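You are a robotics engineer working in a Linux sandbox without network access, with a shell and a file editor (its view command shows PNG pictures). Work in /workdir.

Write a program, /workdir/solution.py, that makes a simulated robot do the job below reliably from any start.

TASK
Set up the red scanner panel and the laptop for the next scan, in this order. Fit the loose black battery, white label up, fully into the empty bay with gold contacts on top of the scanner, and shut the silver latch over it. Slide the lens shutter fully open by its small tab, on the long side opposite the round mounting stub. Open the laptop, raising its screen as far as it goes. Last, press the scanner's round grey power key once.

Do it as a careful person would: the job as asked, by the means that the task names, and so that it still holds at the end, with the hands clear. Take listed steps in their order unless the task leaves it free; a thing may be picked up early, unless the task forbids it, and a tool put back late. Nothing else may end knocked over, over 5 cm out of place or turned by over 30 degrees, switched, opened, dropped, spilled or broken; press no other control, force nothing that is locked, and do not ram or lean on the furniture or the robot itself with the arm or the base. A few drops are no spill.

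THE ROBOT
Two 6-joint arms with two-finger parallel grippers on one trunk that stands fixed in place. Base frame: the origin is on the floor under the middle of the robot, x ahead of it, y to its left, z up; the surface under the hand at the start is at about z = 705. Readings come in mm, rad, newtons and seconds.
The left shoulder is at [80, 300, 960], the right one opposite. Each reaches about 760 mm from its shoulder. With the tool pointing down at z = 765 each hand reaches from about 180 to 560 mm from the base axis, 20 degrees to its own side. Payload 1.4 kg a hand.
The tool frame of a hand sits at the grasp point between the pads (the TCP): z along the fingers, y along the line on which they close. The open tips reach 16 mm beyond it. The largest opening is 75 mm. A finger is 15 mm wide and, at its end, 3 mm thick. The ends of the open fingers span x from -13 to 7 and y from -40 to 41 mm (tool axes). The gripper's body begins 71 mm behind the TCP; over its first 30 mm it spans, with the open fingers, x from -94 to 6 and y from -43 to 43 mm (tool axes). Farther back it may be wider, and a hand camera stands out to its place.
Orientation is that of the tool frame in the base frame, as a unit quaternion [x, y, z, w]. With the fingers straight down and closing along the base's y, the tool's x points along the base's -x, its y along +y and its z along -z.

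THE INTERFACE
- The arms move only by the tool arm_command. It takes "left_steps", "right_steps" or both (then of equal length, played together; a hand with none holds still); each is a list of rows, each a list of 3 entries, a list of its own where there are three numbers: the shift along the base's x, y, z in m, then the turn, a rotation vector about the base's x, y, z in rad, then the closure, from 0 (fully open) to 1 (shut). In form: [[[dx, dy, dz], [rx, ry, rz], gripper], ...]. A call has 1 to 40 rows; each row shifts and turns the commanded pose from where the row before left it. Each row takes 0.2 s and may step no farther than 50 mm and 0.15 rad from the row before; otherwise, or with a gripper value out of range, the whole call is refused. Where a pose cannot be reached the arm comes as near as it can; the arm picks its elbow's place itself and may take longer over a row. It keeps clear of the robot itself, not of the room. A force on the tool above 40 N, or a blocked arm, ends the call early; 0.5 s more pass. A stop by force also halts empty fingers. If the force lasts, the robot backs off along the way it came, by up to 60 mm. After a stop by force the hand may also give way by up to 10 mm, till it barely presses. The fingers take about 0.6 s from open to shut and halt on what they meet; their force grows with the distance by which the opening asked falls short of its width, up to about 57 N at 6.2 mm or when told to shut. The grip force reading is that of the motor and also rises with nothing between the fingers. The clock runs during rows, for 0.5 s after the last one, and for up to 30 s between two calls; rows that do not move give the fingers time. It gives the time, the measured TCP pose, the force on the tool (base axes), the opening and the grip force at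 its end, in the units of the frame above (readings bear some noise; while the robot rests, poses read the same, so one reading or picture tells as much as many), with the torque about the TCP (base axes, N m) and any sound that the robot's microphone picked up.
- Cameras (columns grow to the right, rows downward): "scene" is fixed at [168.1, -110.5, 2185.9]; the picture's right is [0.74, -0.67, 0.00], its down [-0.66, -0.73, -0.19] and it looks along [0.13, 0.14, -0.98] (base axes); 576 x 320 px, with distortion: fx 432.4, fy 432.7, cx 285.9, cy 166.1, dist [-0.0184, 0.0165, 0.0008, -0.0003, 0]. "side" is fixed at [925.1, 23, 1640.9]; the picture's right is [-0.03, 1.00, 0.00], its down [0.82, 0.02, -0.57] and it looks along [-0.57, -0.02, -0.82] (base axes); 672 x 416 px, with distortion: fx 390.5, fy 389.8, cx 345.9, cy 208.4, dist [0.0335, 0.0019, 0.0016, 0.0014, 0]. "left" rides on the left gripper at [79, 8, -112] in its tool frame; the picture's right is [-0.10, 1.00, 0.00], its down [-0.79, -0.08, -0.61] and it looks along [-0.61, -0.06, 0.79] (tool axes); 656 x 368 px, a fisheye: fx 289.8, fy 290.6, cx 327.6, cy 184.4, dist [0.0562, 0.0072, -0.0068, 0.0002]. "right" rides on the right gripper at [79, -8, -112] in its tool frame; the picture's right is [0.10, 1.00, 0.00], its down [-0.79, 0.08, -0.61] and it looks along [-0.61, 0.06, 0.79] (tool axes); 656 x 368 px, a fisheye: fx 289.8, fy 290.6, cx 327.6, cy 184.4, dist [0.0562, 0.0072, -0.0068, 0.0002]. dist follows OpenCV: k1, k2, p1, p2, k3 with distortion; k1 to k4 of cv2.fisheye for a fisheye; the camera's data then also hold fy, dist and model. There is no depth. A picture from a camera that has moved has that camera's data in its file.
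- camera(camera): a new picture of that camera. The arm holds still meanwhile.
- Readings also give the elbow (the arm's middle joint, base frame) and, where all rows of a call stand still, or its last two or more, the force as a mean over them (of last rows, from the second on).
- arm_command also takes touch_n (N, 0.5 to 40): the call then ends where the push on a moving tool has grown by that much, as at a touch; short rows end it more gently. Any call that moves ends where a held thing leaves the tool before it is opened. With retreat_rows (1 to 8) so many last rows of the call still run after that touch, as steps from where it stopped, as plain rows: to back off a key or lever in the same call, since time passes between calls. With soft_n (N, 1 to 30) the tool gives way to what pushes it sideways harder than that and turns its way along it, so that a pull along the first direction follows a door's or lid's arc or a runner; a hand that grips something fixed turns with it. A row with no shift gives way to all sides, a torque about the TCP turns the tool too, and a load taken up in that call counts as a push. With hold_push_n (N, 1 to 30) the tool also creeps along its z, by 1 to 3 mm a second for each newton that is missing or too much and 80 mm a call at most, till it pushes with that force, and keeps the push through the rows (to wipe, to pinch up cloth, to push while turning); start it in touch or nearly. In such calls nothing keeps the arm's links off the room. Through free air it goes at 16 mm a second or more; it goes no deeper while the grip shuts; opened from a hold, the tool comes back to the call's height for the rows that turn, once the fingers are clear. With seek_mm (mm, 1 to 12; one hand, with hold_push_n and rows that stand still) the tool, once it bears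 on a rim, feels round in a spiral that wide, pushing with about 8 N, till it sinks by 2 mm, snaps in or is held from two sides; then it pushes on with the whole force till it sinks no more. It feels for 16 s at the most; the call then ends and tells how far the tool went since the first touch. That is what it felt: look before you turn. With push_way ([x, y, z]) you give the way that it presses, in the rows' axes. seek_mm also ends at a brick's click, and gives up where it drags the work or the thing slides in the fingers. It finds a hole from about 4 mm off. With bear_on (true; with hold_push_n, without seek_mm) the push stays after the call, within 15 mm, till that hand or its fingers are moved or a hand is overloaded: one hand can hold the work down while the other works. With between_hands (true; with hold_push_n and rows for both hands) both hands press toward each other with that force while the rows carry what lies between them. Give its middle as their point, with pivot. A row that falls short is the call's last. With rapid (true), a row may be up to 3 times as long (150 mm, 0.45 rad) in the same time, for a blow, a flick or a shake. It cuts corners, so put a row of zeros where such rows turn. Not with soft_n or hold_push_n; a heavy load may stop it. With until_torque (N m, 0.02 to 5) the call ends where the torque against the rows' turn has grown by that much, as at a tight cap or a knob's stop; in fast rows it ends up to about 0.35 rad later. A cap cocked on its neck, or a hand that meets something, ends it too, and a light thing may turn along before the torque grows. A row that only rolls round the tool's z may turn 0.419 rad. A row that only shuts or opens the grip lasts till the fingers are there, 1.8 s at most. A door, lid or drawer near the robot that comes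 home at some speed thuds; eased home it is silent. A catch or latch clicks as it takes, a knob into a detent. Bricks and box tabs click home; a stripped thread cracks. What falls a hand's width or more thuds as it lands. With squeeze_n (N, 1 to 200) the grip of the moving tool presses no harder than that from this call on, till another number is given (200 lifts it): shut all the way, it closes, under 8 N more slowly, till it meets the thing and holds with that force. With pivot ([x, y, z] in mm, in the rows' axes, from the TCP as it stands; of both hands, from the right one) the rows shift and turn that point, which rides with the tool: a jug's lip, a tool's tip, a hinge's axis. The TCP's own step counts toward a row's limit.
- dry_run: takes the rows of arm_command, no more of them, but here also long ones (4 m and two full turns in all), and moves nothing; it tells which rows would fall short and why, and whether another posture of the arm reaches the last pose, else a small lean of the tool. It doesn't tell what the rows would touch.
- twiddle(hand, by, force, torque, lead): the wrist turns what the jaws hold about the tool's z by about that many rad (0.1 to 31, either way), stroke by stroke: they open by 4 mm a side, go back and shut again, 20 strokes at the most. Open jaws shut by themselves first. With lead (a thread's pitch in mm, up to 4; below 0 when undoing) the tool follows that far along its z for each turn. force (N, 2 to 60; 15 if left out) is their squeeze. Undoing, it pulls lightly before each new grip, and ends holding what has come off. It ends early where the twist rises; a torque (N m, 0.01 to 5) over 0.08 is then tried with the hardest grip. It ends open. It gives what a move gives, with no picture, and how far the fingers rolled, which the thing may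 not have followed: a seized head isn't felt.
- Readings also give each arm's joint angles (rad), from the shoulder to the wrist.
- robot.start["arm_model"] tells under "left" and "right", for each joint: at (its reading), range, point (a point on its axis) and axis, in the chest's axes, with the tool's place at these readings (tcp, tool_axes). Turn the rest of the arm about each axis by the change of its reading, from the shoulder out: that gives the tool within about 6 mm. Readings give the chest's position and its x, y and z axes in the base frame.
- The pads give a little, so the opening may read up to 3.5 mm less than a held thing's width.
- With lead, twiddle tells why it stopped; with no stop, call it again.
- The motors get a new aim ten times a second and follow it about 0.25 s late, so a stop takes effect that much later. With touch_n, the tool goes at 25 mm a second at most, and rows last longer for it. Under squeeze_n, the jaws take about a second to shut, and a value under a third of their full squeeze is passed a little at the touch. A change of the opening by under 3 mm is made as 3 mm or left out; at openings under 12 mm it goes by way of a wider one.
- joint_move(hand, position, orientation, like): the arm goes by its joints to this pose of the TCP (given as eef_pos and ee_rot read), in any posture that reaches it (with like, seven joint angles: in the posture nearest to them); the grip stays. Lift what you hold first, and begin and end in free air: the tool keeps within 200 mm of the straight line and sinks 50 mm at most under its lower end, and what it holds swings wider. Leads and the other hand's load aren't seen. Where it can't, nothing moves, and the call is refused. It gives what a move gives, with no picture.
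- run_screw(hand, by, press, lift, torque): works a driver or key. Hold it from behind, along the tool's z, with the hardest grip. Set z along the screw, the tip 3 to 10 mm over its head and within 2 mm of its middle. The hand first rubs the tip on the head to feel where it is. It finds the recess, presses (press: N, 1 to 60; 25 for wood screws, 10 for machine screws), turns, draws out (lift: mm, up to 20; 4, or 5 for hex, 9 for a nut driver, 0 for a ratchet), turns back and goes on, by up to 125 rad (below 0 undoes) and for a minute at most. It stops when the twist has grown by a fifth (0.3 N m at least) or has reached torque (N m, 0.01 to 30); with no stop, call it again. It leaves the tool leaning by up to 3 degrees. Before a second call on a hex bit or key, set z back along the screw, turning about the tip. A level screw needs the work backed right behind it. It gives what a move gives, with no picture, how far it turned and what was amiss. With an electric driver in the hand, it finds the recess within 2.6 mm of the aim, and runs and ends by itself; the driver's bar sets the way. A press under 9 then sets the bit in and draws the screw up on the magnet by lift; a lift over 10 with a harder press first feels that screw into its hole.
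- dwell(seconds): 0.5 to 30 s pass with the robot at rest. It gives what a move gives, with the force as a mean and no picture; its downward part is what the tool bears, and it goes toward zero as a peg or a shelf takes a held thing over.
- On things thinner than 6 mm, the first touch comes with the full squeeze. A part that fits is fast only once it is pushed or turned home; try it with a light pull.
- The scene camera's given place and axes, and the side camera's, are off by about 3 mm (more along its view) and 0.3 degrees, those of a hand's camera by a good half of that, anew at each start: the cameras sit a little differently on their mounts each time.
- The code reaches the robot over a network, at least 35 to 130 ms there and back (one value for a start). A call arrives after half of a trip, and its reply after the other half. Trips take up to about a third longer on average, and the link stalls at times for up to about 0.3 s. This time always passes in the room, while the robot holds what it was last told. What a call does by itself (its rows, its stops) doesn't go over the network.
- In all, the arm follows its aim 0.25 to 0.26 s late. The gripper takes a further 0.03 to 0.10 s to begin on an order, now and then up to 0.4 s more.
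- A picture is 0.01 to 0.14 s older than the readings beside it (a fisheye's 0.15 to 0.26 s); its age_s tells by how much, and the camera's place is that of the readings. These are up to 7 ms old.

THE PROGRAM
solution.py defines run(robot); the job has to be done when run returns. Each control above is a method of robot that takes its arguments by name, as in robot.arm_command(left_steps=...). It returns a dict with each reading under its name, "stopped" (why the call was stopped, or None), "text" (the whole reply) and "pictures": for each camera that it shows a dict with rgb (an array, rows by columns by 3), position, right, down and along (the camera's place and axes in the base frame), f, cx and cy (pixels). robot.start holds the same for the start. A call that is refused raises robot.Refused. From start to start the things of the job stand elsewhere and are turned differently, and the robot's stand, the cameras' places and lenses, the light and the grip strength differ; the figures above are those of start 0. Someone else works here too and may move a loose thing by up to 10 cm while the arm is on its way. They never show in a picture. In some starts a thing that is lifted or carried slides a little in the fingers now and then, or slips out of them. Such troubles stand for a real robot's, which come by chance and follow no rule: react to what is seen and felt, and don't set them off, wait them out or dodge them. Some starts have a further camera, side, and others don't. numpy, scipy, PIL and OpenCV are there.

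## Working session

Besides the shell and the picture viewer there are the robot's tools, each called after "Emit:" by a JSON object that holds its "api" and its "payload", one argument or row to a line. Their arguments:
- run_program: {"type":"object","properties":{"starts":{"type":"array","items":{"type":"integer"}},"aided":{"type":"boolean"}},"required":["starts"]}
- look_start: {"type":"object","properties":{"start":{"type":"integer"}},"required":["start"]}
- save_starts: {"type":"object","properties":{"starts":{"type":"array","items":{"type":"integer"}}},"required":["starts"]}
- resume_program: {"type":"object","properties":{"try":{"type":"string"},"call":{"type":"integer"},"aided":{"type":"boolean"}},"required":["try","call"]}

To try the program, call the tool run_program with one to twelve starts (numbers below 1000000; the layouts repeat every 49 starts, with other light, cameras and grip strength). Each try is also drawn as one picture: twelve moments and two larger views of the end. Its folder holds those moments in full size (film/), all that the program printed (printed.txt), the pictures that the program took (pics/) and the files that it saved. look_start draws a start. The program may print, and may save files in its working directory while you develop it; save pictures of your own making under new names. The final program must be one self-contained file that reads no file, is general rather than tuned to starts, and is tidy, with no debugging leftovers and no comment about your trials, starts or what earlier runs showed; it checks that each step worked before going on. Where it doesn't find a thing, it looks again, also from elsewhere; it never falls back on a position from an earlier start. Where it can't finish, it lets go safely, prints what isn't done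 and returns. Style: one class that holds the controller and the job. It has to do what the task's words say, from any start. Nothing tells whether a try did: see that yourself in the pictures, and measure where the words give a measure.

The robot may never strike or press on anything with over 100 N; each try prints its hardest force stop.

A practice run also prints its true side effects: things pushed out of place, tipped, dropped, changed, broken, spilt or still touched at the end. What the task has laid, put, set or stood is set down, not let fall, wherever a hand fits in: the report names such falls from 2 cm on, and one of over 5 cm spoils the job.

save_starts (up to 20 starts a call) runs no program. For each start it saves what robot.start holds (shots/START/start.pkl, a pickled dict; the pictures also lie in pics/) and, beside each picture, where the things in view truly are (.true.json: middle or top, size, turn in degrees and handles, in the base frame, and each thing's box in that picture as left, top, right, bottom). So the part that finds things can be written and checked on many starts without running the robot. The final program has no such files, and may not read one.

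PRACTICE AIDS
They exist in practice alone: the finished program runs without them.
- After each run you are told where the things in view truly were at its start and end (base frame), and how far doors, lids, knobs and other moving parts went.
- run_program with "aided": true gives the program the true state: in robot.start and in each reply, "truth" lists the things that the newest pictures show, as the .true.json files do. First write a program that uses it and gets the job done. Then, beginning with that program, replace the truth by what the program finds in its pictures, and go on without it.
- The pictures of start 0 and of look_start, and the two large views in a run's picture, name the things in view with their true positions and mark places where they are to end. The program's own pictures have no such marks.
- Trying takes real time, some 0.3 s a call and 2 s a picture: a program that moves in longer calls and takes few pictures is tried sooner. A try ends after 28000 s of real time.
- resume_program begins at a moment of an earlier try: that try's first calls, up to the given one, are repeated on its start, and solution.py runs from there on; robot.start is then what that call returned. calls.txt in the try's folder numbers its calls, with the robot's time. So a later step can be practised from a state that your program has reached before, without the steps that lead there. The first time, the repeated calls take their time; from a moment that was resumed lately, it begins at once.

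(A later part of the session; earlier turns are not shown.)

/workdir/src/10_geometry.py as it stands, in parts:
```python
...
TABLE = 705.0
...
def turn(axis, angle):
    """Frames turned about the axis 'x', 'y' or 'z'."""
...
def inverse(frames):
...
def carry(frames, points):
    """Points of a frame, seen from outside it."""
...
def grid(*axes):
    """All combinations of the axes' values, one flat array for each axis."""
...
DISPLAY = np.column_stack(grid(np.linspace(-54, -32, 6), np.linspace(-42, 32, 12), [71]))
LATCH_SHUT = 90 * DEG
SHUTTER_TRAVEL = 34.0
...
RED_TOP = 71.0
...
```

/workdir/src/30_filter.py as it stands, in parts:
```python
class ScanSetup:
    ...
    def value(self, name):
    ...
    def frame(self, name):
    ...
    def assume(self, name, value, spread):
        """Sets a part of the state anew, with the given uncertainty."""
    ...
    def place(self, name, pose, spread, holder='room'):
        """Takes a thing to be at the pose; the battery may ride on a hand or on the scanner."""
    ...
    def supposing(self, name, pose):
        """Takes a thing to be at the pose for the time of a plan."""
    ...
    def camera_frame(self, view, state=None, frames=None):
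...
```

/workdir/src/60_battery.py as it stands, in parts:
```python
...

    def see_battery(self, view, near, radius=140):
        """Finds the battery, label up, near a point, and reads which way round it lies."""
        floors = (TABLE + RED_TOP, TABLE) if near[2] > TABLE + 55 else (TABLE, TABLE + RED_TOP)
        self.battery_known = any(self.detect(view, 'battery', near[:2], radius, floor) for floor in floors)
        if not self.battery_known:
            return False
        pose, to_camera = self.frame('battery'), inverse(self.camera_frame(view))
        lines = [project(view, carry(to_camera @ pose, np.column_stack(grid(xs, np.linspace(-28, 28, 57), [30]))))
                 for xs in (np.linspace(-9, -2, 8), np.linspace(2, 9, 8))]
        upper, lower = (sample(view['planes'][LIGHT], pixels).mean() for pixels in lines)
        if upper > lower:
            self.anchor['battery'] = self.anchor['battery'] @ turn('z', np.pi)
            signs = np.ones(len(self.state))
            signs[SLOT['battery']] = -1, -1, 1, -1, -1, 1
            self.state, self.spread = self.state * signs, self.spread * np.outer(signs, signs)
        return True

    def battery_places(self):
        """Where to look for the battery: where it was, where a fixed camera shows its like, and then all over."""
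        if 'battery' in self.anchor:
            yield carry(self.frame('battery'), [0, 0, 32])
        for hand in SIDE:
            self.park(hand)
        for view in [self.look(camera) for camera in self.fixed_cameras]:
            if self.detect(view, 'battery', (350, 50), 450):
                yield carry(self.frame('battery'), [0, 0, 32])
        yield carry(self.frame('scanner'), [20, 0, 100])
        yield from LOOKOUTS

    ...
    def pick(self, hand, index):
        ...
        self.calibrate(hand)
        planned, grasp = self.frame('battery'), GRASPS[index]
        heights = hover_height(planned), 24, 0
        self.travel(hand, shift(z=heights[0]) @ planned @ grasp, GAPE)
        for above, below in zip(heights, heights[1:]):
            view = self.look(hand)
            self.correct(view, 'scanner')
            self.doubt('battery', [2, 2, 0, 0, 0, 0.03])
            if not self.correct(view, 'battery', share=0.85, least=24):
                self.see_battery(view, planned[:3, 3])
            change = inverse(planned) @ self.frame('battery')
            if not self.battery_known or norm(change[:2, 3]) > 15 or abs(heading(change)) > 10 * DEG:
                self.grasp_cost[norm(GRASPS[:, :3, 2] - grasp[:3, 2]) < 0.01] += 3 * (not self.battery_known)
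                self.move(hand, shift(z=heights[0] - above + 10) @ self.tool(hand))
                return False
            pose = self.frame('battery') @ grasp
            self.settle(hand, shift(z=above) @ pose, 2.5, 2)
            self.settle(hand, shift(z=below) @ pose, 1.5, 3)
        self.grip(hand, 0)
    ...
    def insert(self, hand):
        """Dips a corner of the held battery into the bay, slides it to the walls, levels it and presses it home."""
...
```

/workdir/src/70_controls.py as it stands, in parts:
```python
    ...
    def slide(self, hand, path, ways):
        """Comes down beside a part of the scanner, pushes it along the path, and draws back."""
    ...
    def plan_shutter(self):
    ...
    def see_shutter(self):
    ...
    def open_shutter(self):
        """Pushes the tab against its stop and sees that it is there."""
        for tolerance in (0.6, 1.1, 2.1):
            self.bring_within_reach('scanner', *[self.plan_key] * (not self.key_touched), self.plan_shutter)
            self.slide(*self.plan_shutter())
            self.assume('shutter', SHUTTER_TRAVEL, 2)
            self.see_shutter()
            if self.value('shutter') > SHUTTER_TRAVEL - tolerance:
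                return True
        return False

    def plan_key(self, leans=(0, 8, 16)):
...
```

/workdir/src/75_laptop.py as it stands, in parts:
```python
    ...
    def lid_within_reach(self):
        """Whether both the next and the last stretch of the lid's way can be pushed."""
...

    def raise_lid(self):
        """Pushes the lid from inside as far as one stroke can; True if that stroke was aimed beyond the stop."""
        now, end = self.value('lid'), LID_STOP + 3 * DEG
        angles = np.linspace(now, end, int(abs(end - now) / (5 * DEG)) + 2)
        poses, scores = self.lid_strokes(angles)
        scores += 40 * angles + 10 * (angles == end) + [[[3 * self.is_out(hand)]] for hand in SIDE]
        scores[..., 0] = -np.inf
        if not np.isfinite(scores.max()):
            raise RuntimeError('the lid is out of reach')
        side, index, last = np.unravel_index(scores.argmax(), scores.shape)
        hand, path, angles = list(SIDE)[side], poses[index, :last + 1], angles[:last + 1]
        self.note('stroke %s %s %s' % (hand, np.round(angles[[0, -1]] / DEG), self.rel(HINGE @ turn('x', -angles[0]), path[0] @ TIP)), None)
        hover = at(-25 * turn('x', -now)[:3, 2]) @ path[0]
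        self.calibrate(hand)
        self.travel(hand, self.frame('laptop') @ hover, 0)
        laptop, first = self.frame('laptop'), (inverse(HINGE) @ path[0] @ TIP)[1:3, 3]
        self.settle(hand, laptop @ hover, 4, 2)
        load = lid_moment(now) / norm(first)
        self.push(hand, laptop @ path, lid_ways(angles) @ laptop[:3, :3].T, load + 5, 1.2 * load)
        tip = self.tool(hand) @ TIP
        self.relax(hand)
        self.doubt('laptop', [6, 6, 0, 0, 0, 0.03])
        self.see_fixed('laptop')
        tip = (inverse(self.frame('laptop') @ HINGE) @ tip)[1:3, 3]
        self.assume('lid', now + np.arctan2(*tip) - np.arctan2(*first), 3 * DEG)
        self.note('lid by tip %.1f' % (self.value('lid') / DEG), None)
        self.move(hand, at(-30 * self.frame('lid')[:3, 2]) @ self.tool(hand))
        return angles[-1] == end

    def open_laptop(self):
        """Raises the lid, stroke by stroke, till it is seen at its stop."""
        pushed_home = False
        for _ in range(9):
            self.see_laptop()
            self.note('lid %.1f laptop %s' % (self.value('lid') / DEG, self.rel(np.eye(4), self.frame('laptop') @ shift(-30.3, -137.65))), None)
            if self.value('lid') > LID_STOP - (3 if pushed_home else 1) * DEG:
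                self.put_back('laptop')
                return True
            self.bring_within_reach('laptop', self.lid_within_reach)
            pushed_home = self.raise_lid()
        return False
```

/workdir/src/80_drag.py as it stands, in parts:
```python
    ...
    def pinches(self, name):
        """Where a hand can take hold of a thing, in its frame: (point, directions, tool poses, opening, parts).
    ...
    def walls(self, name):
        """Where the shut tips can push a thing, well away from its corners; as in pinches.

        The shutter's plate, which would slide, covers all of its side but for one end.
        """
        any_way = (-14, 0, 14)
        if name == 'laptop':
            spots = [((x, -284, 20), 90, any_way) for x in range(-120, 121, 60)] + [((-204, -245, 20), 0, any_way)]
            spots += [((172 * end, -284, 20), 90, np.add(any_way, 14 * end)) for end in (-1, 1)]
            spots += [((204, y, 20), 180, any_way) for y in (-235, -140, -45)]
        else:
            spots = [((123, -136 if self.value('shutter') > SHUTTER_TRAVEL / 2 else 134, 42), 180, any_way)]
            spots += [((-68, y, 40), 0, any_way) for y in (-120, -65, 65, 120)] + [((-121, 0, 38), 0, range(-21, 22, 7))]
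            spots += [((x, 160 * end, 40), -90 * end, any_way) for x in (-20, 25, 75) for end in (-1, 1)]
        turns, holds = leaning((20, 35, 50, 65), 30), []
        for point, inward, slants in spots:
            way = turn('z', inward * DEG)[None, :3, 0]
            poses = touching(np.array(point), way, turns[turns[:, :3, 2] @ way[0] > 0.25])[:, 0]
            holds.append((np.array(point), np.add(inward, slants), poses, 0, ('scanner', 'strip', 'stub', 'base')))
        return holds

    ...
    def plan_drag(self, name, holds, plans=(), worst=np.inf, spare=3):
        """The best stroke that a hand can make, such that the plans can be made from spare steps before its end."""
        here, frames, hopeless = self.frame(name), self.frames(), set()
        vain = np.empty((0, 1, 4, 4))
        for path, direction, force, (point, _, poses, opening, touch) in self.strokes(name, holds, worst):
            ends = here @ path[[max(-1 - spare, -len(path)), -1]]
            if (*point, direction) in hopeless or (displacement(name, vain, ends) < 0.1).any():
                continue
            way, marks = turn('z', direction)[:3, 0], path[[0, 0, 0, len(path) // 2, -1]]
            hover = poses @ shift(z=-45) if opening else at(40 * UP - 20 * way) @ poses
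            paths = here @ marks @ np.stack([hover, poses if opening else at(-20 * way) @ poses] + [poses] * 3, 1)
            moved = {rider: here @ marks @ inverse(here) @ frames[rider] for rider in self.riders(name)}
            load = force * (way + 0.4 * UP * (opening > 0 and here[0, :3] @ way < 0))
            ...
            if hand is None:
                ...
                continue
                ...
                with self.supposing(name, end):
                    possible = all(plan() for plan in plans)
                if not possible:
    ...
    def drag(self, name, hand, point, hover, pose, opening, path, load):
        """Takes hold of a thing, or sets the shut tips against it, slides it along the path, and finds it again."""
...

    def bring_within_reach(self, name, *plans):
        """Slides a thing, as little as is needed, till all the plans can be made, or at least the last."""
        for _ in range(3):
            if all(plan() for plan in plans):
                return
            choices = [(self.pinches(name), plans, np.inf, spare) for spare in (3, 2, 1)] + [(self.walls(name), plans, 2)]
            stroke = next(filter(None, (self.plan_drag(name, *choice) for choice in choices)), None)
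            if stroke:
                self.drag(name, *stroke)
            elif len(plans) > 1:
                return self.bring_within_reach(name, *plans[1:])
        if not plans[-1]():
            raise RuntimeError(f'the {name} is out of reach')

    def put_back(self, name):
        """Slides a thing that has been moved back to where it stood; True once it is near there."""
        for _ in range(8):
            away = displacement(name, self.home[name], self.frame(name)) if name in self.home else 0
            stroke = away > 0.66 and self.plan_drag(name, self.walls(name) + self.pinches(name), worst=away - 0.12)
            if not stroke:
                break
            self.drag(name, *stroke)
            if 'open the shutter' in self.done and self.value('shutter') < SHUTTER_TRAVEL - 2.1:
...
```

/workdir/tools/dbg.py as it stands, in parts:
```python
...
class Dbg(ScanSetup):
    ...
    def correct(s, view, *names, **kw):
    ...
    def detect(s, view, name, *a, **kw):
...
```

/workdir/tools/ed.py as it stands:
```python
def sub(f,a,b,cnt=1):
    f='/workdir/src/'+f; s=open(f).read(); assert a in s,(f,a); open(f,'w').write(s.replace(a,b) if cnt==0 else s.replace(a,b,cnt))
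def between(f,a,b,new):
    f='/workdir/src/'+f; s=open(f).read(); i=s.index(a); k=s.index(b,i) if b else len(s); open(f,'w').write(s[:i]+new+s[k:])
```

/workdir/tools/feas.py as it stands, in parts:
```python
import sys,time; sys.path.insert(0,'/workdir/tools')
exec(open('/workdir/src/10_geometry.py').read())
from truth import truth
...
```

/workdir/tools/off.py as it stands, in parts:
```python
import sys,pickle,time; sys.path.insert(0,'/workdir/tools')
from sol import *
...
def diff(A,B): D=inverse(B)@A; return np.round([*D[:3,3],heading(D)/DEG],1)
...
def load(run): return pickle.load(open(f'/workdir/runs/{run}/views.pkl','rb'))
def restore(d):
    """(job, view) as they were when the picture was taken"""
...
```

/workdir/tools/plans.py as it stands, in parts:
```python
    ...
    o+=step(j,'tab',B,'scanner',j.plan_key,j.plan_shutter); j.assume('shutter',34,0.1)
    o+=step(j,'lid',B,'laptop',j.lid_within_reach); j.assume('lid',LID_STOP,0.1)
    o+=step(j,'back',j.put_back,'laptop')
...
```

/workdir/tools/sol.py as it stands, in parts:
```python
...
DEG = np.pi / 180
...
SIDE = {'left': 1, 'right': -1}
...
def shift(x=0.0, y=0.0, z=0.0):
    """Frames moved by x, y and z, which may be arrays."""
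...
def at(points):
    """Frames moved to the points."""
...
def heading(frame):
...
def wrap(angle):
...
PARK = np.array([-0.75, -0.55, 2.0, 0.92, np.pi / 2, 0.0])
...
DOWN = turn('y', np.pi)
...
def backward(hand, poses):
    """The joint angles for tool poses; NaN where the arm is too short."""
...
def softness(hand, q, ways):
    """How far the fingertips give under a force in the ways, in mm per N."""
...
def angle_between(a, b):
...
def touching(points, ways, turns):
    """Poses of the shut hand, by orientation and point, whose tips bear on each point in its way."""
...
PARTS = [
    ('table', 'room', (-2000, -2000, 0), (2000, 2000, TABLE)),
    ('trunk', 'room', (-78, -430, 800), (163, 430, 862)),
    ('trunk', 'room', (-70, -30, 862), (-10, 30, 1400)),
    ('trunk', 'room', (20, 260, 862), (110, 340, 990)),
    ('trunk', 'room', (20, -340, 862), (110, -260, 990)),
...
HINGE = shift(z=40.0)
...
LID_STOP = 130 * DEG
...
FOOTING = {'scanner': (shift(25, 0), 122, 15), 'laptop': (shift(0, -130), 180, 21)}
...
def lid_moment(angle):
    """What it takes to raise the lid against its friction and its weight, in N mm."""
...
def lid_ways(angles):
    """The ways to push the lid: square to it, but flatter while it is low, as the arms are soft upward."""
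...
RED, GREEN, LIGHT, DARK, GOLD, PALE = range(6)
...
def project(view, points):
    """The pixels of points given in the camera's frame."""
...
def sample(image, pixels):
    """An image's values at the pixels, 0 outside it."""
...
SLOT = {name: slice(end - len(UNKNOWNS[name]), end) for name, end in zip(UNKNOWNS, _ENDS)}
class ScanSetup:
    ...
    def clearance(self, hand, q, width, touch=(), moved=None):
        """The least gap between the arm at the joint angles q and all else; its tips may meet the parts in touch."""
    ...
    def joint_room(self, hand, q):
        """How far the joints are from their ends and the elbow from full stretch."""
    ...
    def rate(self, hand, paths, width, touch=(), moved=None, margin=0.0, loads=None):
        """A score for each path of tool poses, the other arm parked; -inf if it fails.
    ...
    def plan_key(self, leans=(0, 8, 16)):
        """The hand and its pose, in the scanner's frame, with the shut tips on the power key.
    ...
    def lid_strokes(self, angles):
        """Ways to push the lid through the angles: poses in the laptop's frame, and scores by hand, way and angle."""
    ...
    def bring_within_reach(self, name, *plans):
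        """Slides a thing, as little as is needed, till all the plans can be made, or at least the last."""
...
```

```bash
cd /workdir; ls runs/040_start232 runs/040_start213 | grep -v pics; cat > /tmp/e1.py <<'EOF'
import sys; sys.path.insert(0,'/workdir/tools')
from ed import *
between('60_battery.py','    def see_battery(','    def battery_places(','''    def see_battery(self, view, near, radius=140):
        """Finds the battery, label up, near a point."""
        floors = (TABLE + RED_TOP, TABLE) if near[2] > TABLE + 55 else (TABLE, TABLE + RED_TOP)
        self.battery_known = any(self.detect(view, 'battery', near[:2], radius, floor) for floor in floors)
        if self.battery_known:
            self.read_label(view)
        return self.battery_known

    def read_label(self, view):
        """Tells which way round the battery lies by its label, whose upper line holds most of the ink."""
        pixels = project(view, carry(inverse(self.camera_frame(view)) @ self.frame('battery'), LABEL)).reshape(24, -1, 2)
        light, shown = sample(view['planes'][LIGHT], pixels), (sample(view['free'], pixels) > 0.9).all(0)
        ink = (1 - light / (cv2.morphologyEx(light, cv2.MORPH_CLOSE, np.ones((9, 9))) + 1e-3)) * shown
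        if ink[13:22, 4:-4].mean() > ink[2:11, 4:-4].mean() + 0.005:
            self.anchor['battery'] = self.anchor['battery'] @ turn('z', np.pi)
            signs = np.ones(len(self.state))
            signs[SLOT['battery']] = -1, -1, 1, -1, -1, 1
            self.state, self.spread = self.state * signs, self.spread * np.outer(signs, signs)

''')
sub('60_battery.py','''            if not self.correct(view, 'battery', share=0.85, least=24):
                self.see_battery(view, planned[:3, 3])
''','''            if self.correct(view, 'battery', share=0.85, least=24):
                self.read_label(view)
            else:
                self.see_battery(view, planned[:3, 3])
''')
sub('10_geometry.py','''LATCH_SHUT = 90''','''LABEL = np.column_stack(grid(np.linspace(-11.5, 11.5, 24), np.linspace(-32, 32, 65), [30]))
LATCH_SHUT = 90''')
sub('70_controls.py','''        for tolerance in (0.6, 1.1, 2.1):
            self.bring_within_reach('scanner', *[self.plan_key] * (not self.key_touched), self.plan_shutter)
            self.slide(*self.plan_shutter())
            self.assume('shutter', SHUTTER_TRAVEL, 2)
            self.see_shutter()
            if self.value('shutter') > SHUTTER_TRAVEL - tolerance:
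                return True
        return False
''','''        for least in SHUTTER_TRAVEL - np.array([0.6, 1.1, 2.1]):
            self.bring_within_reach('scanner', *self.later_plans(),
                                    lambda: self.value('shutter') > least or self.plan_shutter())
            if self.value('shutter') <= least:
                self.slide(*self.plan_shutter())
                self.assume('shutter', SHUTTER_TRAVEL - 3, 3)
                self.see_shutter()
            if self.value('shutter') > least:
                return True
        return False
''')
EOF
python3 /tmp/e1.py; cat runs/040_start232/calls.txt | head -5; sed -n 1,40p tools/backs.py
```

```text
runs/040_start213:
calls.pkl
calls.txt
film
film.png
printed.txt
solution.py
views.pkl

runs/040_start232:
calls.pkl
calls.txt
film
film.png
printed.txt
solution.py
views.pkl
1 1.2 s arm_command
2 4.0 s arm_command
3 5.4 s arm_command
4 8.2 s arm_command
5 8.3 s camera
"""offline: put-back of the scanner under noisy strokes, from the places that the pulls leave it at"""
from plans import *
CASES={8:(-33,58,-25),17:(94,-48,-21),18:(173,-144,-40),27:(-197,82,-24),29:(217,-20,-22),34:(90,-90,-30),36:(79,22,5),47:(213,-81,-19)}
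for s in map(int,sys.argv[2:]):
  for seed in range(int(sys.argv[1])):
    j=job(s); R=np.random.default_rng(seed); C=FOOTING['scanner'][0]
    j.place('battery',j.frame('scanner')@BAY,[1]*6,'scanner'); j.assume('latch',np.pi/2,0.1); j.assume('shutter',34,0.1); j.assume('lid',LID_STOP,0.1)
    j.key_touched=True
    home=j.home['scanner']=j.frame('scanner'); c=np.array(CASES[s])+R.normal(0,1,3)*[8,8,4]*(seed>0)
    j.place('scanner',home@C@shift(*c[:2])@turn('z',c[2]*DEG)@inverse(C),[1]*6); y=[]
    def drag(name,hand,point,hover,pose,opening,path,load):
        D=inverse(C)@path[-1]@C; d=D[:2,3]*R.uniform(0.8,1.0)+R.normal(0,0.08,2)*norm(D[:2,3]); a=heading(D)*R.uniform(0.6,1.2)+R.normal(0,0.03)*norm(d)/50
        j.place(name,j.frame(name)@C@shift(*d)@turn('z',a)@inverse(C),[1]*6); y.append(float(overhang(home,j.frame(name))))
        j.log+=' %s%s@%d>%s'%(hand[0],np.round(point[:2]),round(np.arctan2(load[1],load[0])/DEG),rel(home@C,j.frame(name)@C))
    j.drag=drag
    o=step(j,'back',j.put_back,'scanner')
    print(s,'%.2f'%displacement('scanner',home,j.frame('scanner')),'over %.0f'%max(y+[0]),o,flush=True)
```

```bash
cd /workdir; cat > /tmp/e2.py <<'EOF'
import sys; sys.path.insert(0,'/workdir/tools')
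from ed import *
sub('70_controls.py','''            self.bring_within_reach('scanner', *self.later_plans(),
''','''            self.bring_within_reach('scanner', *[self.plan_key] * (not self.key_touched),
''')
between('80_drag.py','    def bring_within_reach(','    def put_back(','''    def bring_within_reach(self, name, *plans):
        """Slides a thing, as little as is needed, till all the plans can be made, or at least the last ones.

        If it can be helped, the scanner is not slid into the way to a lid that is still to be raised.
        """
        for _ in range(3):
            if all(plan() for plan in plans):
                return
            guard = name == 'scanner' and self.value('lid') < 90 * DEG and self.lid_within_reach()
            wishes, stroke = (self.lid_within_reach,) * guard + plans, None
            while not stroke and not all(plan() for plan in wishes):
                choices = [(self.pinches(name), wishes, np.inf, spare) for spare in (3, 2, 1)]
                choices += [(self.walls(name), wishes, 2)]
                stroke = next(filter(None, (self.plan_drag(name, *choice) for choice in choices)), None)
                wishes = wishes[1:]
            if not stroke:
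                break
            self.drag(name, *stroke)
        if not plans[-1]():
            raise RuntimeError(f'the {name} is out of reach')

''')
sub('80_drag.py','''                    possible = all(plan() for plan in plans)''','''                    possible = all(plan() for plan in reversed(plans))''')
sub('80_drag.py','''        any_way = (-14, 0, 14)
        if name == 'laptop':
''','''        any_way = (-14, 0, 14)
        if name == 'laptop' and self.value('lid') < 60 * DEG:
            return []
        if name == 'laptop':
''')
sub('80_drag.py','''        The shutter's plate, which would slide, covers all of its side but for one end.
''','''        A low lid is in the way of the hand. The shutter's plate, which would slide, covers its side but for one end.
''')
sub('75_laptop.py','''            self.bring_within_reach('laptop', self.lid_within_reach)
            pushed_home''','''            self.reach_lid()
            pushed_home''')
sub('75_laptop.py','''    def raise_lid(self):''','''    def reach_lid(self):
        """Brings the lid within reach by sliding the laptop, or the scanner if that has been slid into the way."""
        if 'scanner' in self.home and not self.lid_within_reach():
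            with self.supposing('scanner', self.home['scanner']):
                in_the_way = self.lid_within_reach()
            if in_the_way:
                self.bring_within_reach('scanner', self.plan_key, self.lid_within_reach)
        self.bring_within_reach('laptop', self.lid_within_reach)

    def raise_lid(self):''')
EOF
python3 /tmp/e2.py; sed -i "s/o+=step(j,'lid',B,'laptop',j.lid_within_reach)/o+=step(j,'lid',j.reach_lid)/" tools/plans.py; time tools/allplans 8 17 18 27 29 34 36 47
```

```text
 8 r0 | tab r[-105 0]@132>[-33 58 -25]=1.5(5s) | back r[-121 0]@-21>[ 26 11 -10]=0.6
17 far[0 1 0] r-10>stop | bay l[126 11]@-20>[112 -68 -23]=2.6(29s) r0 | back r[126 45]@150>[ 28 -10 13]=0.7 l[ 123 -136]@166>[-5 -5 -1]=0.1
18 far[0 1 0] r40>stop | bay r[126 11]@-20>[ 173 -144 -40]=4.4(29s) r-10>stop r0 | back r[126 45]@150>[ 98 -57 1]=2.3 l[ 123 -136]@166>[ 39 -26 -27]=1.1 r[126 45]@150>[ 9 8 -12]=0.4
27 far[1 0 0] r40>stop | bay r[-105 0]@168>[-200 87 -23]=4.4(11s) r10 | back r[-121 0]@-14>[-6 7 6]=0.2
29 far[0 1 0] r-30>stop | bay l[126 11]@-30>[ 67 -57 -20]=1.7(73s) r10>stop r40 | tab l[126 11]@20>[229 -37 -5]=4.6(16s) | back l[ 123 -136]@166>[157 22 -45]=3.4 r[ 25 160]@-104>[ 61 -60 -26]=1.6 r[126 45]@105>[49 26 11]=1.1 r[126 45]@150>[36 30 16]=0.9 r[ 123 -136]@-166>[30 26 11]=0.7 r[ 75 160]@-104>[28 6 11]=0.6
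34 far[1 1 0] r-10>stop | bay r[126 11]@-30>[ 90 -90 -30]=2.4(4s) r0 | back l[ 123 -136]@166>[ 63 -54 -48]=1.9 r[-20 160]@-104>[ 29 -77 -35]=1.6 r[126 45]@135>[-6 -5 -3]=0.1
36 r-30 | tab r[126 11]@20>[79 35 8]=1.7(23s) | back r[ 75 160]@-104>[74 -4 7]=1.5 l[ 123 -136]@180>[ 30 -0 -17]=0.7 r[-20 160]@-104>[ 21 -19 -10]=0.5
47 far[0 1 0] r40>stop | bay r[126 11]@-20>[118 -74 -24]=2.7(179s) r0>stop r-30 | tab r[126 11]@20>[224 -73 -14]=4.7(22s) | back r[126 45]@150>[120 -26 26]=2.6 l[ 123 -136]@166>[ 32 -16 -11]=0.7 r[126 45]@150>[ 6 3 -0]=0.1
real	4m15.106s
user	6m33.583s
sys	0m12.430s
```

```bash
cd /workdir; tools/py <<'EOF'
V=load('040_start213')
i=[k for k,d in enumerate(V) if d['readings']['t']<358][-1]
j,v=restore(V[i]); print(j.readings['t'], np.round(j.state[SLOT['left']]/DEG,1), np.round(j.state[SLOT['right']]/DEG,1))
def parts():
    now,end=j.value('lid'),LID_STOP+3*DEG
    return [ (np.isfinite(s[...,-1]).sum(1), np.round(s[...,-1].max(),1)) for s in (j.lid_strokes(np.linspace(*st,2))[1] for st in ((end,115*DEG),(now,now+15*DEG)))]
print(parts())
H=j.home['scanner']; S=j.frame('scanner')
print(np.round(S[:2,3]),heading(S)/DEG,np.round(H[:2,3]),heading(H)/DEG)
for sh in (0,0.25,0.5,0.75,1):
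    P=shift(*(S[:3,3]*(1-sh)+H[:3,3]*sh))@turn('z',heading(S)+sh*wrap(heading(H)-heading(S)))
    with j.supposing('scanner',P): print(sh,parts(), bool(j.plan_key()))
j.drag=lambda name,hand,point,hover,pose,opening,path,load:(print('drag',name,hand,point,np.round(load,1),np.round(path[-1][:2,3]),heading(path[-1])/DEG), j.place(name,j.frame(name)@path[-1],[1]*6))
t=time.time(); j.reach_lid(); print(time.time()-t, parts(), bool(j.plan_key()))
EOF
```

```text
357.2 [ 0.4 -0.7  0.9  0.2 -0.8 -1.3] [-0.6  0.4 -0.1  1.8 -0.2  0.6]
[(array([919,   0]), np.float64(15.1)), (array([0, 8]), np.float64(-16.9))]
[493. -74.] 152.87360953035423 [ 606. -128.] 177.64045776577012
0 [(array([919,   0]), np.float64(15.1)), (array([0, 8]), np.float64(-16.9))] True
0.25 [(array([919,   0]), np.float64(15.1)), (array([ 0, 11]), np.float64(-16.9))] False
0.5 [(array([919,   0]), np.float64(15.1)), (array([ 0, 12]), np.float64(-16.8))] False
0.75 [(array([919,   0]), np.float64(15.1)), (array([ 0, 16]), np.float64(-15.0))] False
1 [(array([919,   0]), np.float64(15.1)), (array([ 0, 16]), np.float64(-12.0))] False
0.4470210075378418 [(array([919,   0]), np.float64(15.1)), (array([0, 8]), np.float64(-16.9))] True
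```

```bash
cd /workdir; tools/py <<'EOF'
V=load('040_start213')
i=[k for k,d in enumerate(V) if d['readings']['t']>358][0]
j,v=restore(V[i]); print(j.readings['t'], j.value('lid')/DEG, j.lid_within_reach())
def strokes(self,angles,leans,spin,ws,smax=72):
    laptop, lids = self.frame('laptop'), HINGE @ turn('x', -angles)
    rows=[(l,w,s) for l in leans for w in range(0,360,ws) for s in range(0,360,spin)]
    L,W,S=np.array(rows).T*DEG
    turns = turn('z', -heading(laptop)) @ turn('z', W) @ turn('y', -L) @ turn('z', S) @ DOWN
    keep=turns[:, 1, 2] > 0.2; turns=turns[keep]; rows=np.array(rows)[keep]
    spots = np.column_stack(grid(np.linspace(-186, 186, 7), (-242, -210, -170), [-3.5]))
    poses = np.concatenate([touching(carry(lids, spot), lids[:, :3, 2], turns) for spot in spots])
    info=np.array([[*sp[:2],*r] for sp in spots for r in rows])
    slant = angle_between(poses[..., :3, 2], lids[:, :3, 2])
    force = lid_moment(angles) / np.repeat(-spots[:, 1], len(turns))[:, None]
    scores = np.full((len(SIDE),) + force.shape, -np.inf)
    for side, hand in enumerate(SIDE):
        rows = np.arange(len(poses))
        for k, way in enumerate(lid_ways(angles) @ laptop[:3, :3].T):
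            rows = rows[(slant[rows, k] < smax * DEG) & (force[rows, k] < 12)]
            paths = laptop @ at(np.outer((0, -25) if k == 0 else [0], lids[k, :3, 2])) @ poses[rows, k, None]
            scores[side, rows, k] = self.rate(hand, paths, 0, ('lid',), {'lid': laptop @ lids[k]}, 2,
                                              force[rows, k, None, None] * way) - 6 * slant[rows, k] - force[rows, k]
            rows = rows[np.isfinite(scores[side, rows, k])]
    return info,slant,np.minimum.accumulate(scores, -1)
now=j.value('lid')
for args in (((50,65,80,95),90,20),((80,95,110,125),30,10),((65,80,95,110,125),30,10,85)):
    t=time.time(); info,sl,s=strokes(j,np.array([now,now+15*DEG]),*args); s=s[...,-1]
    print(args,np.isfinite(s).sum(1),time.time()-t)
    for h in (0,1):
        for k in np.argsort(-s[h])[:6]:
            if np.isfinite(s[h,k]): print('  ',h,info[k],np.round(sl[k]/DEG),round(s[h,k],1))
EOF
```

```text
389.6 27.98880254610865 False
((50, 65, 80, 95), 90, 20) [0 0] 0.014414548873901367
((80, 95, 110, 125), 30, 10) [0 3] 0.07669830322265625
   1 [  62. -242.   95.   80.  300.] [58. 43.] -19.3
   1 [  62. -242.   95.   70.  300.] [59. 46.] -22.8
   1 [   0. -242.   95.   80.  300.] [58. 43.] -24.5
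((65, 80, 95, 110, 125), 30, 10, 85) [ 1 33] 0.15597128868103027
   0 [ -62. -242.   80.   50.  210.] [79. 68.] -17.0
   1 [-124. -242.   80.  110.  240.] [73. 59.] -15.6
   1 [-186. -242.   80.  120.  240.] [75. 62.] -15.8
   1 [-124. -242.   80.  120.  240.] [75. 62.] -17.0
   1 [-186. -242.   80.  110.  240.] [73. 59.] -17.4
   1 [ -62. -242.   80.   90.  270.] [72. 57.] -18.3
   1 [-124. -242.   80.   90.  270.] [72. 57.] -18.4
```

```bash
cd /workdir; tools/py <<'EOF'
V=load('040_start213')
i=[k for k,d in enumerate(V) if d['readings']['t']>358][0]
j,v=restore(V[i])
now=j.value('lid')
for g in (110,115,120,130,150,300):
    sol.MOST_GIVE=g
    s=j.lid_strokes(np.array([now,now+15*DEG]))[1][...,-1]
    print(g,np.isfinite(s).sum(1),s.max())
EOF
grep -h "^stroke" runs/0{26,27,28,39,40}_*/printed.txt | cut -c1-110 | awk '$3 ~ /^\[(2|3)/ || $4 ~ /^(2|3)[0-9]\./' | head -40
```

```text
110 [0 0] -inf
115 [0 0] -inf
120 [0 0] -inf
130 [0 0] -inf
150 [0 0] -inf
300 [0 0] -inf
stroke left [30. 94.] [-124.  -242.    -6.2    6.2 -102.6 -145.5] t231
stroke right [30. 99.] [-124.  -242.    -6.3  -70.    -7.1    3.3] t278
stroke left [31. 94.] [-124.  -242.    -6.3   13.4  -99.5 -144.6] t183
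stroke left [29. 93.] [-124.  -242.    -6.2    8.2 -103.1 -144.2] t213
stroke right [30. 89.] [ -62.  -242.    -6.5   17.2   99.9  142.3] t227
stroke right [31. 94.] [ -62.  -242.    -6.3  -69.1   -7.3    3.3] t261
stroke right [31. 94.] [-124.  -242.    -6.3  -68.8   -7.3    3.3] t289
stroke right [31. 94.] [-124.  -242.    -6.3  -68.6   -7.3    3.3] t319
stroke right [31. 94.] [-124.  -242.    -6.3  -68.5   -7.3    3.3] t348
stroke right [31. 94.] [-124.  -242.    -6.3  -68.4   -7.3    3.3] t377
stroke right [32. 94.] [-124.  -242.    -6.3  -68.2   -7.4    3.3] t406
stroke right [32. 94.] [-124.  -242.    -6.3  -68.1   -7.4    3.3] t435
stroke right [32. 94.] [-124.  -242.    -6.3  -68.    -7.4    3.3] t462
stroke right [30. 99.] [-186.  -242.    -6.3  -69.7   -7.3    3.4] t251
stroke right [31. 94.] [-186.  -242.    -6.5   17.5   98.2  143.6] t286
stroke right [30. 99.] [-186.  -242.    -6.3  -69.8   -7.     3.3] t220
stroke right [30. 99.] [-186.  -242.    -6.3  -69.5   -7.     3.3] t252
stroke right [31. 99.] [-186.  -242.    -6.3  -68.7   -7.     3.2] t286
stroke right [32. 94.] [-186.  -242.    -6.5   17.7   97.7  143.8] t319
stroke right [33. 95.] [-186.  -242.    -6.5   17.8   96.3  144.9] t354
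stroke right [33. 98.] [-186.  -242.    -6.2  -66.6   -7.     3. ] t387
stroke right [34. 98.] [-186.  -242.    -6.2  -66.1   -7.1    3. ] t418
stroke right [35. 99.] [-186.  -242.    -6.2  -65.1   -7.1    2.9] t452
stroke right [35. 99.] [-186.  -242.    -6.2  -64.7   -7.1    2.9] t482
stroke right [30. 99.] [-186.  -242.    -6.3  -70.    -7.7    3.6] t274
stroke right [30. 94.] [-186.  -242.    -6.5   17.    99.4  142.9] t308
stroke right [30. 94.] [-186.  -242.    -6.5   17.1   99.6  142.6] t273
stroke right [30. 94.] [ -62.  -242.    -6.3  -70.1   -7.4    3.5] t190
stroke right [30. 99.] [-124.  -242.    -6.3  -69.7   -7.4    3.4] t230
stroke right [30. 94.] [ -62.  -242.    -6.3  -69.7   -7.4    3.4] t264
stroke right [30. 94.] [ -62.  -242.    -6.3  -69.6   -7.4    3.4] t299
stroke right [30. 94.] [ -62.  -242.    -6.3  -69.6   -7.4    3.4] t333
stroke right [30. 94.] [ -62.  -242.    -6.3  -69.6   -7.5    3.5] t368
stroke right [31. 94.] [ -62.  -242.    -6.3  -69.2   -7.5    3.4] t404
stroke right [31. 94.] [ -62.  -242.    -6.3  -69.2   -7.5    3.4] t440
stroke right [31. 94.] [ -62.  -242.    -6.3  -69.    -7.5    3.4] t475
stroke right [30. 94.] [-186.  -242.    -6.5   17.3   99.6  142.5] t262
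stroke right [31. 94.] [-186.  -242.    -6.5   17.4   98.6  143.3] t306
stroke right [32. 95.] [-186.  -242.    -6.5   17.4   96.8  144.7] t348
stroke right [33. 95.] [-186.  -242.    -6.5   17.5   96.4  145. ] t388
```

```bash
cd /workdir; for r in 040_start223 040_start204 039_start194 040_start243; do echo $r; grep -v '^$' runs/$r/printed.txt | awk '/^stroke/{n++} n==1' | cut -c1-125 | head -24; done
```

```text
040_start223
stroke right [30. 99.] [-186.  -242.    -6.3  -69.9   -7.1    3.3] t207
  !! right 216.2 stopped in row 7 (right hand): the arm was blocked (hand on something outside); the commanded pose is now th
push 1/3 of 292 12.3 N soft 7.7 w 0.0 r t216 err [ 0.1  1.  -0.2] [-0.3  0.3 -0.3] F [0.2, -0.6, -0.8] w 0.0 38.1
  !! right 218.9 stopped in row 8 (right hand): the arm was blocked (hand on something outside); the commanded pose is now th
push 24/4 of 292 14.2 N soft 6.9 w 0.0 r t219 err [ 2.5  2.  -1.8] [ 2.3 -2.2  0.4] F [-1.0, -0.4, -0.5] w 0.0 38.4
  !! right 221.8 stopped in row 9 (right hand): the arm was blocked (hand on something outside); the commanded pose is now th
push 68/27 of 292 15.3 N soft 5.0 w 0.0 r t222 err [-4.5 -9.6  7.8] [ 6.8 -5.4  2.6] F [0.4, 0.0, 0.0] w 0.0 38.4
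  !! right 224.9 stopped in row 10 (right hand): the arm was blocked (hand on something outside); the commanded pose is now t
push 95/71 of 292 15.3 N soft 4.8 w 0.0 r t225 err [-7.3 -4.6  3.9] [ 3.3 -2.7  1.5] F [-0.2, -0.5, -0.1] w 0.0 38.2
  !! right 228.1 stopped in row 11 (right hand): the arm was blocked (hand on something outside); the commanded pose is now t
push 117/98 of 292 15.3 N soft 4.3 w 0.0 r t228 err [-7.8 -3.8  3.4] [ 2.4 -2.1  1.2] F [-0.1, -0.3, 0.1] w 0.0 38.6
  see 33 scene ('laptop',) 0.96 43 True
  see 33 side ('laptop',) 1.00 10 False
lid by tip 57.5 t229
  see 36 scene ('laptop',) 1.00 51 True
  see 36 side ('laptop',) 0.97 35 True
  scan lid True 0.80 49 value 57.5
       laptop [477.8 268.    2.7]
lid 57.5 laptop [477.8 268.  705.1  -0.   -0.    2.7] t234
040_start204
stroke right [30. 89.] [ -62.  -242.    -6.5   17.7   99.8  142.1] t182
push 17/3 of 250 12.3 N soft 6.3 w 0.0 r t193 err [ 1.3 -2.1  0.2] [ 2.  -1.8  0.2] F [0.8, -5.8, -12.3] w 0.0 42.4
push 35/31 of 250 10.1 N soft 6.1 w 0.0 r t194 err [ 1.2 -1.9  0.7] [ 0.4 -0.7  0.3] F [-0.1, -8.0, -8.4] w 0.0 42.1
push 50/49 of 250 9.4 N soft 5.8 w 0.0 r t195 err [ 1.  -1.7  1.7] [ 0.2 -0.7  0.3] F [0.7, -8.2, -7.7] w 0.0 42.4
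push 66/64 of 250 9.3 N soft 5.5 w 0.0 r t196 err [ 0.8 -0.4  0.9] [ 0.3 -0.6  0.4] F [1.2, -6.3, -7.9] w 0.0 42.2
push 78/80 of 250 8.9 N soft 5.3 w 0.0 r t198 err [ 0.7  1.1 -1.5] [-0.6  0.3  0.1] F [0.6, -8.3, -8.3] w 0.0 42.6
push 89/92 of 250 9.3 N soft 5.1 w 0.0 r t199 err [ 0.7  1.8 -1.2] [-0.7  0.2  0. ] F [-0.5, -8.2, -8.0] w 0.0 41.9
push 104/103 of 250 9.9 N soft 4.6 w 0.0 r t200 err [-3.3  1.2 -1.3] [-0.3 -0.3  0.5] F [0.1, -8.2, -6.7] w 0.0 42.1
push 120/118 of 250 9.7 N soft 4.2 w 0.0 r t202 err [-3.8 -0.6  0.3] [-0.1 -0.4  0.6] F [-2.1, -10.5, -2.9] w 0.0 42.4
push 135/134 of 250 9.2 N soft 3.8 w 0.0 r t203 err [-3.8 -0.2  0.7] [-0.3 -0.3  0.6] F [-2.2, -11.8, -2.5] w 0.0 41.9
push 151/149 of 250 8.9 N soft 3.4 w 0.0 r t204 err [-4.  -0.2  0.6] [-0.6 -0.1  0.5] F [-6.5, -15.3, -3.3] w 0.0 42.3
push 166/165 of 250 8.3 N soft 3.0 w 0.0 r t205 err [-3.9 -0.3  0.4] [-0.3 -0.2  0.6] F [-2.8, -11.9, -2.3] w 0.0 41.8
push 181/180 of 250 8.0 N soft 2.6 w 0.0 r t206 err [-4.  -0.7  0.8] [-0.5 -0.2  0.8] F [-3.6, -12.7, -1.9] w 0.0 42.1
push 197/195 of 250 7.6 N soft 2.3 w 0.0 r t207 err [-3.8 -0.9  0.9] [-0.4 -0.2  0.6] F [-4.3, -11.6, -1.0] w 0.0 42.4
push 211/211 of 250 6.7 N soft 2.0 w 0.0 r t209 err [-3.7 -0.3  0.3] [-0.8  0.1  0.8] F [-7.1, -17.6, -1.4] w 0.0 42.4
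push 226/225 of 250 6.7 N soft 1.8 w 0.0 r t210 err [-4.  -0.9  0.9] [-0.5 -0.1  0.7] F [-2.0, -8.3, -0.5] w 0.0 42.9
push 240/240 of 250 6.2 N soft 1.6 w 0.0 r t211 err [-4.2 -0.2  0.7] [-0.4  0.1  1.2] F [-4.2, -13.3, -0.5] w 0.0 42.3
push 244/243 of 250 6.2 N soft 1.5 w 0.0 r t212 err [-3.9 -0.9  0.6] [-0.4  0.1  1.2] F [-5.2, -13.5, -0.6] w 0.0 42.5
push 247/247 of 250 5.5 N soft 1.5 w 0.0 r t213 err [-3.7 -0.7  0.8] [-0.5  0.1  1.1] F [-4.4, -12.4, 0.5] w 0.0 42.3
push 250/250 of 250 5.5 N soft 1.5 w 0.0 r t214 err [-3.6  0.2  0.8] [-0.5 -0.   1.1] F [-3.9, -13.5, -0.5] w 0.0 42.3
  see 36 scene ('laptop',) 0.97 37 True
  see 36 side ('laptop',) 1.00 39 True
lid by tip 89.1 t215
  see 39 scene ('laptop',) 0.88 51 True
039_start194
stroke right [30. 99.] [-186.  -242.    -6.3  -69.8   -7.2    3.4] t304
  !! right 314.4 stopped in row 7 (right hand): the arm was blocked (hand on something outside); the commanded pose is now th
push 0/3 of 291 12.3 N soft 7.8 w 0.0 r t314 err [ 0.8  1.6 -1.1] [-0.6  0.7 -0.5] F [-0.1, 0.0, 0.3] w 0.0 35.5
  !! right 317.2 stopped in row 8 (right hand): the arm was blocked (hand on something outside); the commanded pose is now th
push 26/3 of 291 14.1 N soft 6.7 w 0.0 r t317 err [ 2.6  0.4 -0.9] [ 3.  -2.8  0.5] F [-0.4, -0.5, -0.8] w 0.0 35.0
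push 80/29 of 291 15.2 N soft 4.5 w 0.0 r t320 err [ -6.4 -14.7  12.5] [ 8.  -7.1  2.9] F [0.6, -5.9, -10.8] w 0.0 35.2
push 87/94 of 291 3.8 N soft 5.6 w 0.0 r t323 err [-2.3  4.  -5.7] [-0.6  0.3  0.4] F [0.3, -6.0, -4.2] w 0.0 35.9
push 88/101 of 291 5.1 N soft 5.7 w 0.0 r t324 err [-1.5  5.9 -6.6] [-1.6  0.8  0.5] F [0.4, -7.8, -6.2] w 0.0 34.7
  !! right 326.0 stopped in row 3 (right hand): the arm was blocked (hand on something outside); the commanded pose is now th
push 79/91 of 291 8.9 N soft 6.2 w 0.0 r t326 err [-1.4  9.3 -8.2] [-2.6  1.8 -0.3] F [-1.0, -0.1, 0.2] w 0.0 34.9
  !! right 328.8 stopped in row 8 (right hand): the arm was blocked (hand on something outside); the commanded pose is now th
push 90/82 of 291 10.9 N soft 5.3 w 0.0 r t329 err [-3.2  2.4 -2.7] [ 0.6 -0.2  0.9] F [0.5, -0.1, 0.0] w 0.0 35.3
  !! right 331.9 stopped in row 10 (right hand): the arm was blocked (hand on something outside); the commanded pose is now t
push 99/93 of 291 12.9 N soft 5.0 w 0.0 r t332 err [-4.7  1.9 -2.1] [ 0.8 -0.5  0.9] F [-0.2, -0.6, 0.3] w 0.0 34.9
  see 42 scene ('laptop',) 0.97 36 True
  see 42 side ('laptop',) 0.94 17 False
lid by tip 53.7 t333
  see 45 scene ('laptop',) 0.94 50 True
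  see 45 side ('laptop',) 0.89 17 False
  scan lid True 1.00 61 value 55.2
       laptop [478.2 265.3   2.6]
lid 55.2 laptop [478.2 265.3 705.5   0.    0.    2.6] t339
040_start243
stroke right [29. 98.] [-186.  -242.    -6.3  -70.5   -7.3    3.4] t327
  !! right 335.8 stopped in row 7 (right hand): the arm was blocked (hand on something outside); the commanded pose is now th
push 5/3 of 293 12.3 N soft 7.7 w 0.0 r t336 err [-0.3  1.8 -1.1] [-0.1 -0.  -0. ] F [0.2, -0.8, 0.4] w 0.0 34.3
  !! right 338.5 stopped in row 8 (right hand): the arm was blocked (hand on something outside); the commanded pose is now th
push 30/8 of 293 14.3 N soft 6.7 w 0.0 r t338 err [ 1.9  0.6 -1. ] [ 2.9 -2.6  0.9] F [0.8, -0.4, -0.4] w 0.0 34.2
push 83/33 of 293 15.3 N soft 4.5 w 0.0 r t341 err [ -6.3 -14.9  12.9] [ 8.  -6.9  3.2] F [0.3, -6.6, -8.1] w 0.0 34.8
push 89/97 of 293 4.1 N soft 5.7 w 0.0 r t344 err [-2.4  5.5 -5.8] [-0.8 -0.1  0.5] F [-0.2, -5.4, -4.5] w 0.0 34.3
push 91/101 of 293 5.5 N soft 5.7 w 0.0 r t345 err [-2.3  5.5 -6.2] [-1.3  0.5  0.3] F [-1.0, -6.6, -7.8] w 0.0 34.1
  !! right 347.0 stopped in row 3 (right hand): the arm was blocked (hand on something outside); the commanded pose is now th
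push 82/95 of 293 7.2 N soft 6.2 w 0.0 r t347 err [-1.1  9.5 -8.6] [-2.7  1.8 -0.4] F [-0.1, 0.3, 0.7] w 0.0 35.0
  !! right 349.5 stopped in row 7 (right hand): the arm was blocked (hand on something outside); the commanded pose is now th
push 82/85 of 293 9.2 N soft 6.0 w 0.0 r t350 err [-2.5  6.5 -6.6] [-1.4  1.3 -0.2] F [0.1, -1.0, -0.6] w 0.0 34.2
  !! right 352.3 stopped in row 9 (right hand): the arm was blocked (hand on something outside); the commanded pose is now th
push 88/85 of 293 11.2 N soft 5.6 w 0.0 r t352 err [-4.4  3.4 -4.6] [-0.2  0.2  0.7] F [0.2, -0.7, 0.1] w 0.0 34.1
  see 53 scene ('laptop',) 1.00 37 True
  see 53 side ('laptop',) 0.00 0 False
lid by tip 50.1 t353
  see 56 scene ('laptop',) 0.98 48 True
  see 56 side ('laptop',) 0.00 0 False
  scan lid True 1.00 61 value 51.8
       laptop [477.7 266.5   2.5]
lid 51.8 laptop [477.7 266.5 705.4   0.    0.    2.5] t358
```

```bash
cd /workdir; tools/py <<'EOF'
V=load('040_start213')
i=[k for k,d in enumerate(V) if d['readings']['t']>358][0]
j,v=restore(V[i]); self=j
now=j.value('lid'); angles=np.array([now,now+15*DEG])
laptop, lids = self.frame('laptop'), HINGE @ turn('x', -angles)
rows=[(l,w,s) for l in (80,95,110) for w in range(0,360,10) for s in range(0,360,30)]
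L,W,S=np.array(rows).T*DEG
turns = turn('z', -heading(laptop)) @ turn('z', W) @ turn('y', -L) @ turn('z', S) @ DOWN
keep=turns[:, 1, 2] > 0.2; turns=turns[keep]; rows=np.array(rows)[keep]
spots = np.column_stack(grid(np.linspace(-186, 186, 7), (-242,), [-3.5]))
poses = np.concatenate([touching(carry(lids, spot), lids[:, :3, 2], turns) for spot in spots])
info=np.array([[*sp[:2],*r] for sp in spots for r in rows])
slant = angle_between(poses[..., :3, 2], lids[:, :3, 2])
ok=slant[:,0]<72*DEG; poses,info,slant=poses[ok],info[ok],slant[ok]
hand='right'
q=backward(hand,laptop@at(np.outer((0,-25),lids[0,:3,2]))@poses[:,0,None])
room=j.joint_room(hand,q).min(1); print(len(q),(room>0.05).sum())
ok=room>0.05; q,info,room=q[ok],info[ok],room[ok]
way=(lid_ways(angles) @ laptop[:3, :3].T)[0]
give=softness(hand,q,np.broadcast_to(way,q.shape[:2]+(3,))).max(1)*10.3
P=list(sol.PARTS); G={}
sol.PARTS[:]=[]; G['self']=j.clearance(hand,q,0,('lid',),{'lid':laptop@lids[0]}).min(1)
for p in P:
    sol.PARTS[:]=[p]; g=j.clearance(hand,q,0,('lid',),{'lid':laptop@lids[0]}).min(1); G[p[0]]=np.minimum(G.get(p[0],999),g)
sol.PARTS[:]=P
A=np.array(list(G.values())); names=list(G)
print({n:int((G[n]<2).sum()) for n in G})
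for k in np.argsort(-A.min(0))[:25]: print(info[k],'room %.2f give %.0f'%(room[k],give[k]),[(names[m],round(A[m,k])) for m in np.argsort(A[:,k])[:3]])
EOF
```

```text
2268 179
{'self': 0, 'table': 48, 'trunk': 0, 'scanner': 156, 'strip': 30, 'rim': 0, 'stub': 0, 'post': 0, 'bar': 0, 'fin': 0, 'tab': 3, 'battery': 0, 'base': 30, 'plug': 0, 'lid': 115}
[  62. -242.   95.   60.  300.] room 0.12 give 87 [('lid', 3), ('scanner', 8), ('base', 13)]
[ 124. -242.   95.   60.  300.] room 0.31 give 92 [('lid', 3), ('scanner', 3), ('base', 13)]
[ 124. -242.   95.   50.  300.] room 0.26 give 102 [('lid', 3), ('scanner', 8), ('base', 9)]
[  62. -242.   95.   50.  300.] room 0.07 give 96 [('lid', 3), ('base', 9), ('scanner', 11)]
[  62. -242.   95.   70.  300.] room 0.18 give 77 [('lid', 3), ('scanner', 7), ('base', 26)]
[  62. -242.   95.   80.  300.] room 0.26 give 68 [('lid', 3), ('scanner', 5), ('base', 41)]
[   0. -242.   95.   80.  300.] room 0.07 give 65 [('lid', 3), ('scanner', 6), ('tab', 25)]
[  62. -242.   95.   40.  300.] room 0.05 give 104 [('lid', 3), ('base', 9), ('scanner', 21)]
[ 124. -242.   95.   40.  300.] room 0.22 give 110 [('lid', 3), ('scanner', 8), ('base', 9)]
[ 186. -242.   95.   40.  300.] room 0.42 give 117 [('lid', 3), ('scanner', 3), ('base', 9)]
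[   0. -242.   95.   90.  300.] room 0.15 give 58 [('lid', 2), ('scanner', 4), ('tab', 27)]
[ 186. -242.   95.   90.   60.] room 0.10 give 90 [('lid', 1), ('scanner', 2), ('strip', 11)]
[   0. -242.   95.  100.  300.] room 0.22 give 54 [('scanner', 0), ('lid', 1), ('tab', 41)]
[  62. -242.   95.   70.  330.] room 0.16 give 84 [('lid', -1), ('scanner', 1), ('table', 12)]
[   0. -242.   95.   80.  330.] room 0.05 give 71 [('lid', -1), ('table', 12), ('scanner', 20)]
[  62. -242.   95.   60.  330.] room 0.11 give 95 [('lid', -2), ('base', 5), ('table', 12)]
[   0. -242.   95.   90.  330.] room 0.12 give 63 [('lid', -2), ('scanner', 6), ('table', 12)]
[ 124. -242.   95.  100.   60.] room 0.32 give 75 [('scanner', -2), ('lid', 2), ('strip', 3)]
[  62. -242.   95.   50.  270.] room 0.05 give 89 [('scanner', -2), ('lid', 6), ('tab', 7)]
[  62. -242.   95.   50.    0.] room 0.08 give 109 [('lid', -4), ('table', -2), ('base', 5)]
[ 124. -242.   95.   60.   90.] room 0.19 give 108 [('lid', -4), ('scanner', -1), ('tab', 20)]
[ 186. -242.   95.   80.   60.] room 0.29 give 100 [('strip', -4), ('lid', 0), ('scanner', 5)]
[ -62. -242.   95.  110.  300.] room 0.08 give 50 [('scanner', -5), ('lid', -1), ('tab', 24)]
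[   0. -242.   95.  110.  300.] room 0.25 give 55 [('scanner', -9), ('lid', -1), ('strip', 39)]
[  62. -242.   95.   90.  300.] room 0.36 give 62 [('scanner', -10), ('lid', 2), ('strip', 33)]
```

```bash
cd /workdir; tools/py <<'EOF'
V=load('040_start213')
i=[k for k,d in enumerate(V) if d['readings']['t']>358][0]
j,v=restore(V[i]); j.home.pop('laptop',None)
for h in SIDE: j.read[h]=PARK.copy()
C=FOOTING['scanner'][0]
def drag(name,hand,point,hover,pose,opening,path,load):
    j.place(name,j.frame(name)@path[-1],[1]*6); print('drag',name,hand,point,np.round(load,1),diff(j.frame(name)@C,j.home[name]@C))
j.drag=drag
t=time.time(); j.reach_lid(); print(time.time()-t, j.lid_within_reach(), bool(j.plan_key()))
now=j.value('lid'); s=j.lid_strokes(np.array([now,now+15*DEG]))[1][...,-1]; print(np.isfinite(s).sum(1),s.max())
EOF
```

```text
Traceback (most recent call last):
  File "<stdin>", line 10, in <module>
  File "/workdir/tools/sol.py", line 1565, in reach_lid
    self.bring_within_reach('scanner', self.plan_key, self.lid_within_reach)
    ~~~~~~~~~~~~~~~~~~~~~~~^^^^^^^^^^^^^^^^^^^^^^^^^^^^^^^^^^^^^^^^^^^^^^^^^
  File "/workdir/tools/sol.py", line 1752, in bring_within_reach
    raise RuntimeError(f'the {name} is out of reach')
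RuntimeError: the scanner is out of reach
```

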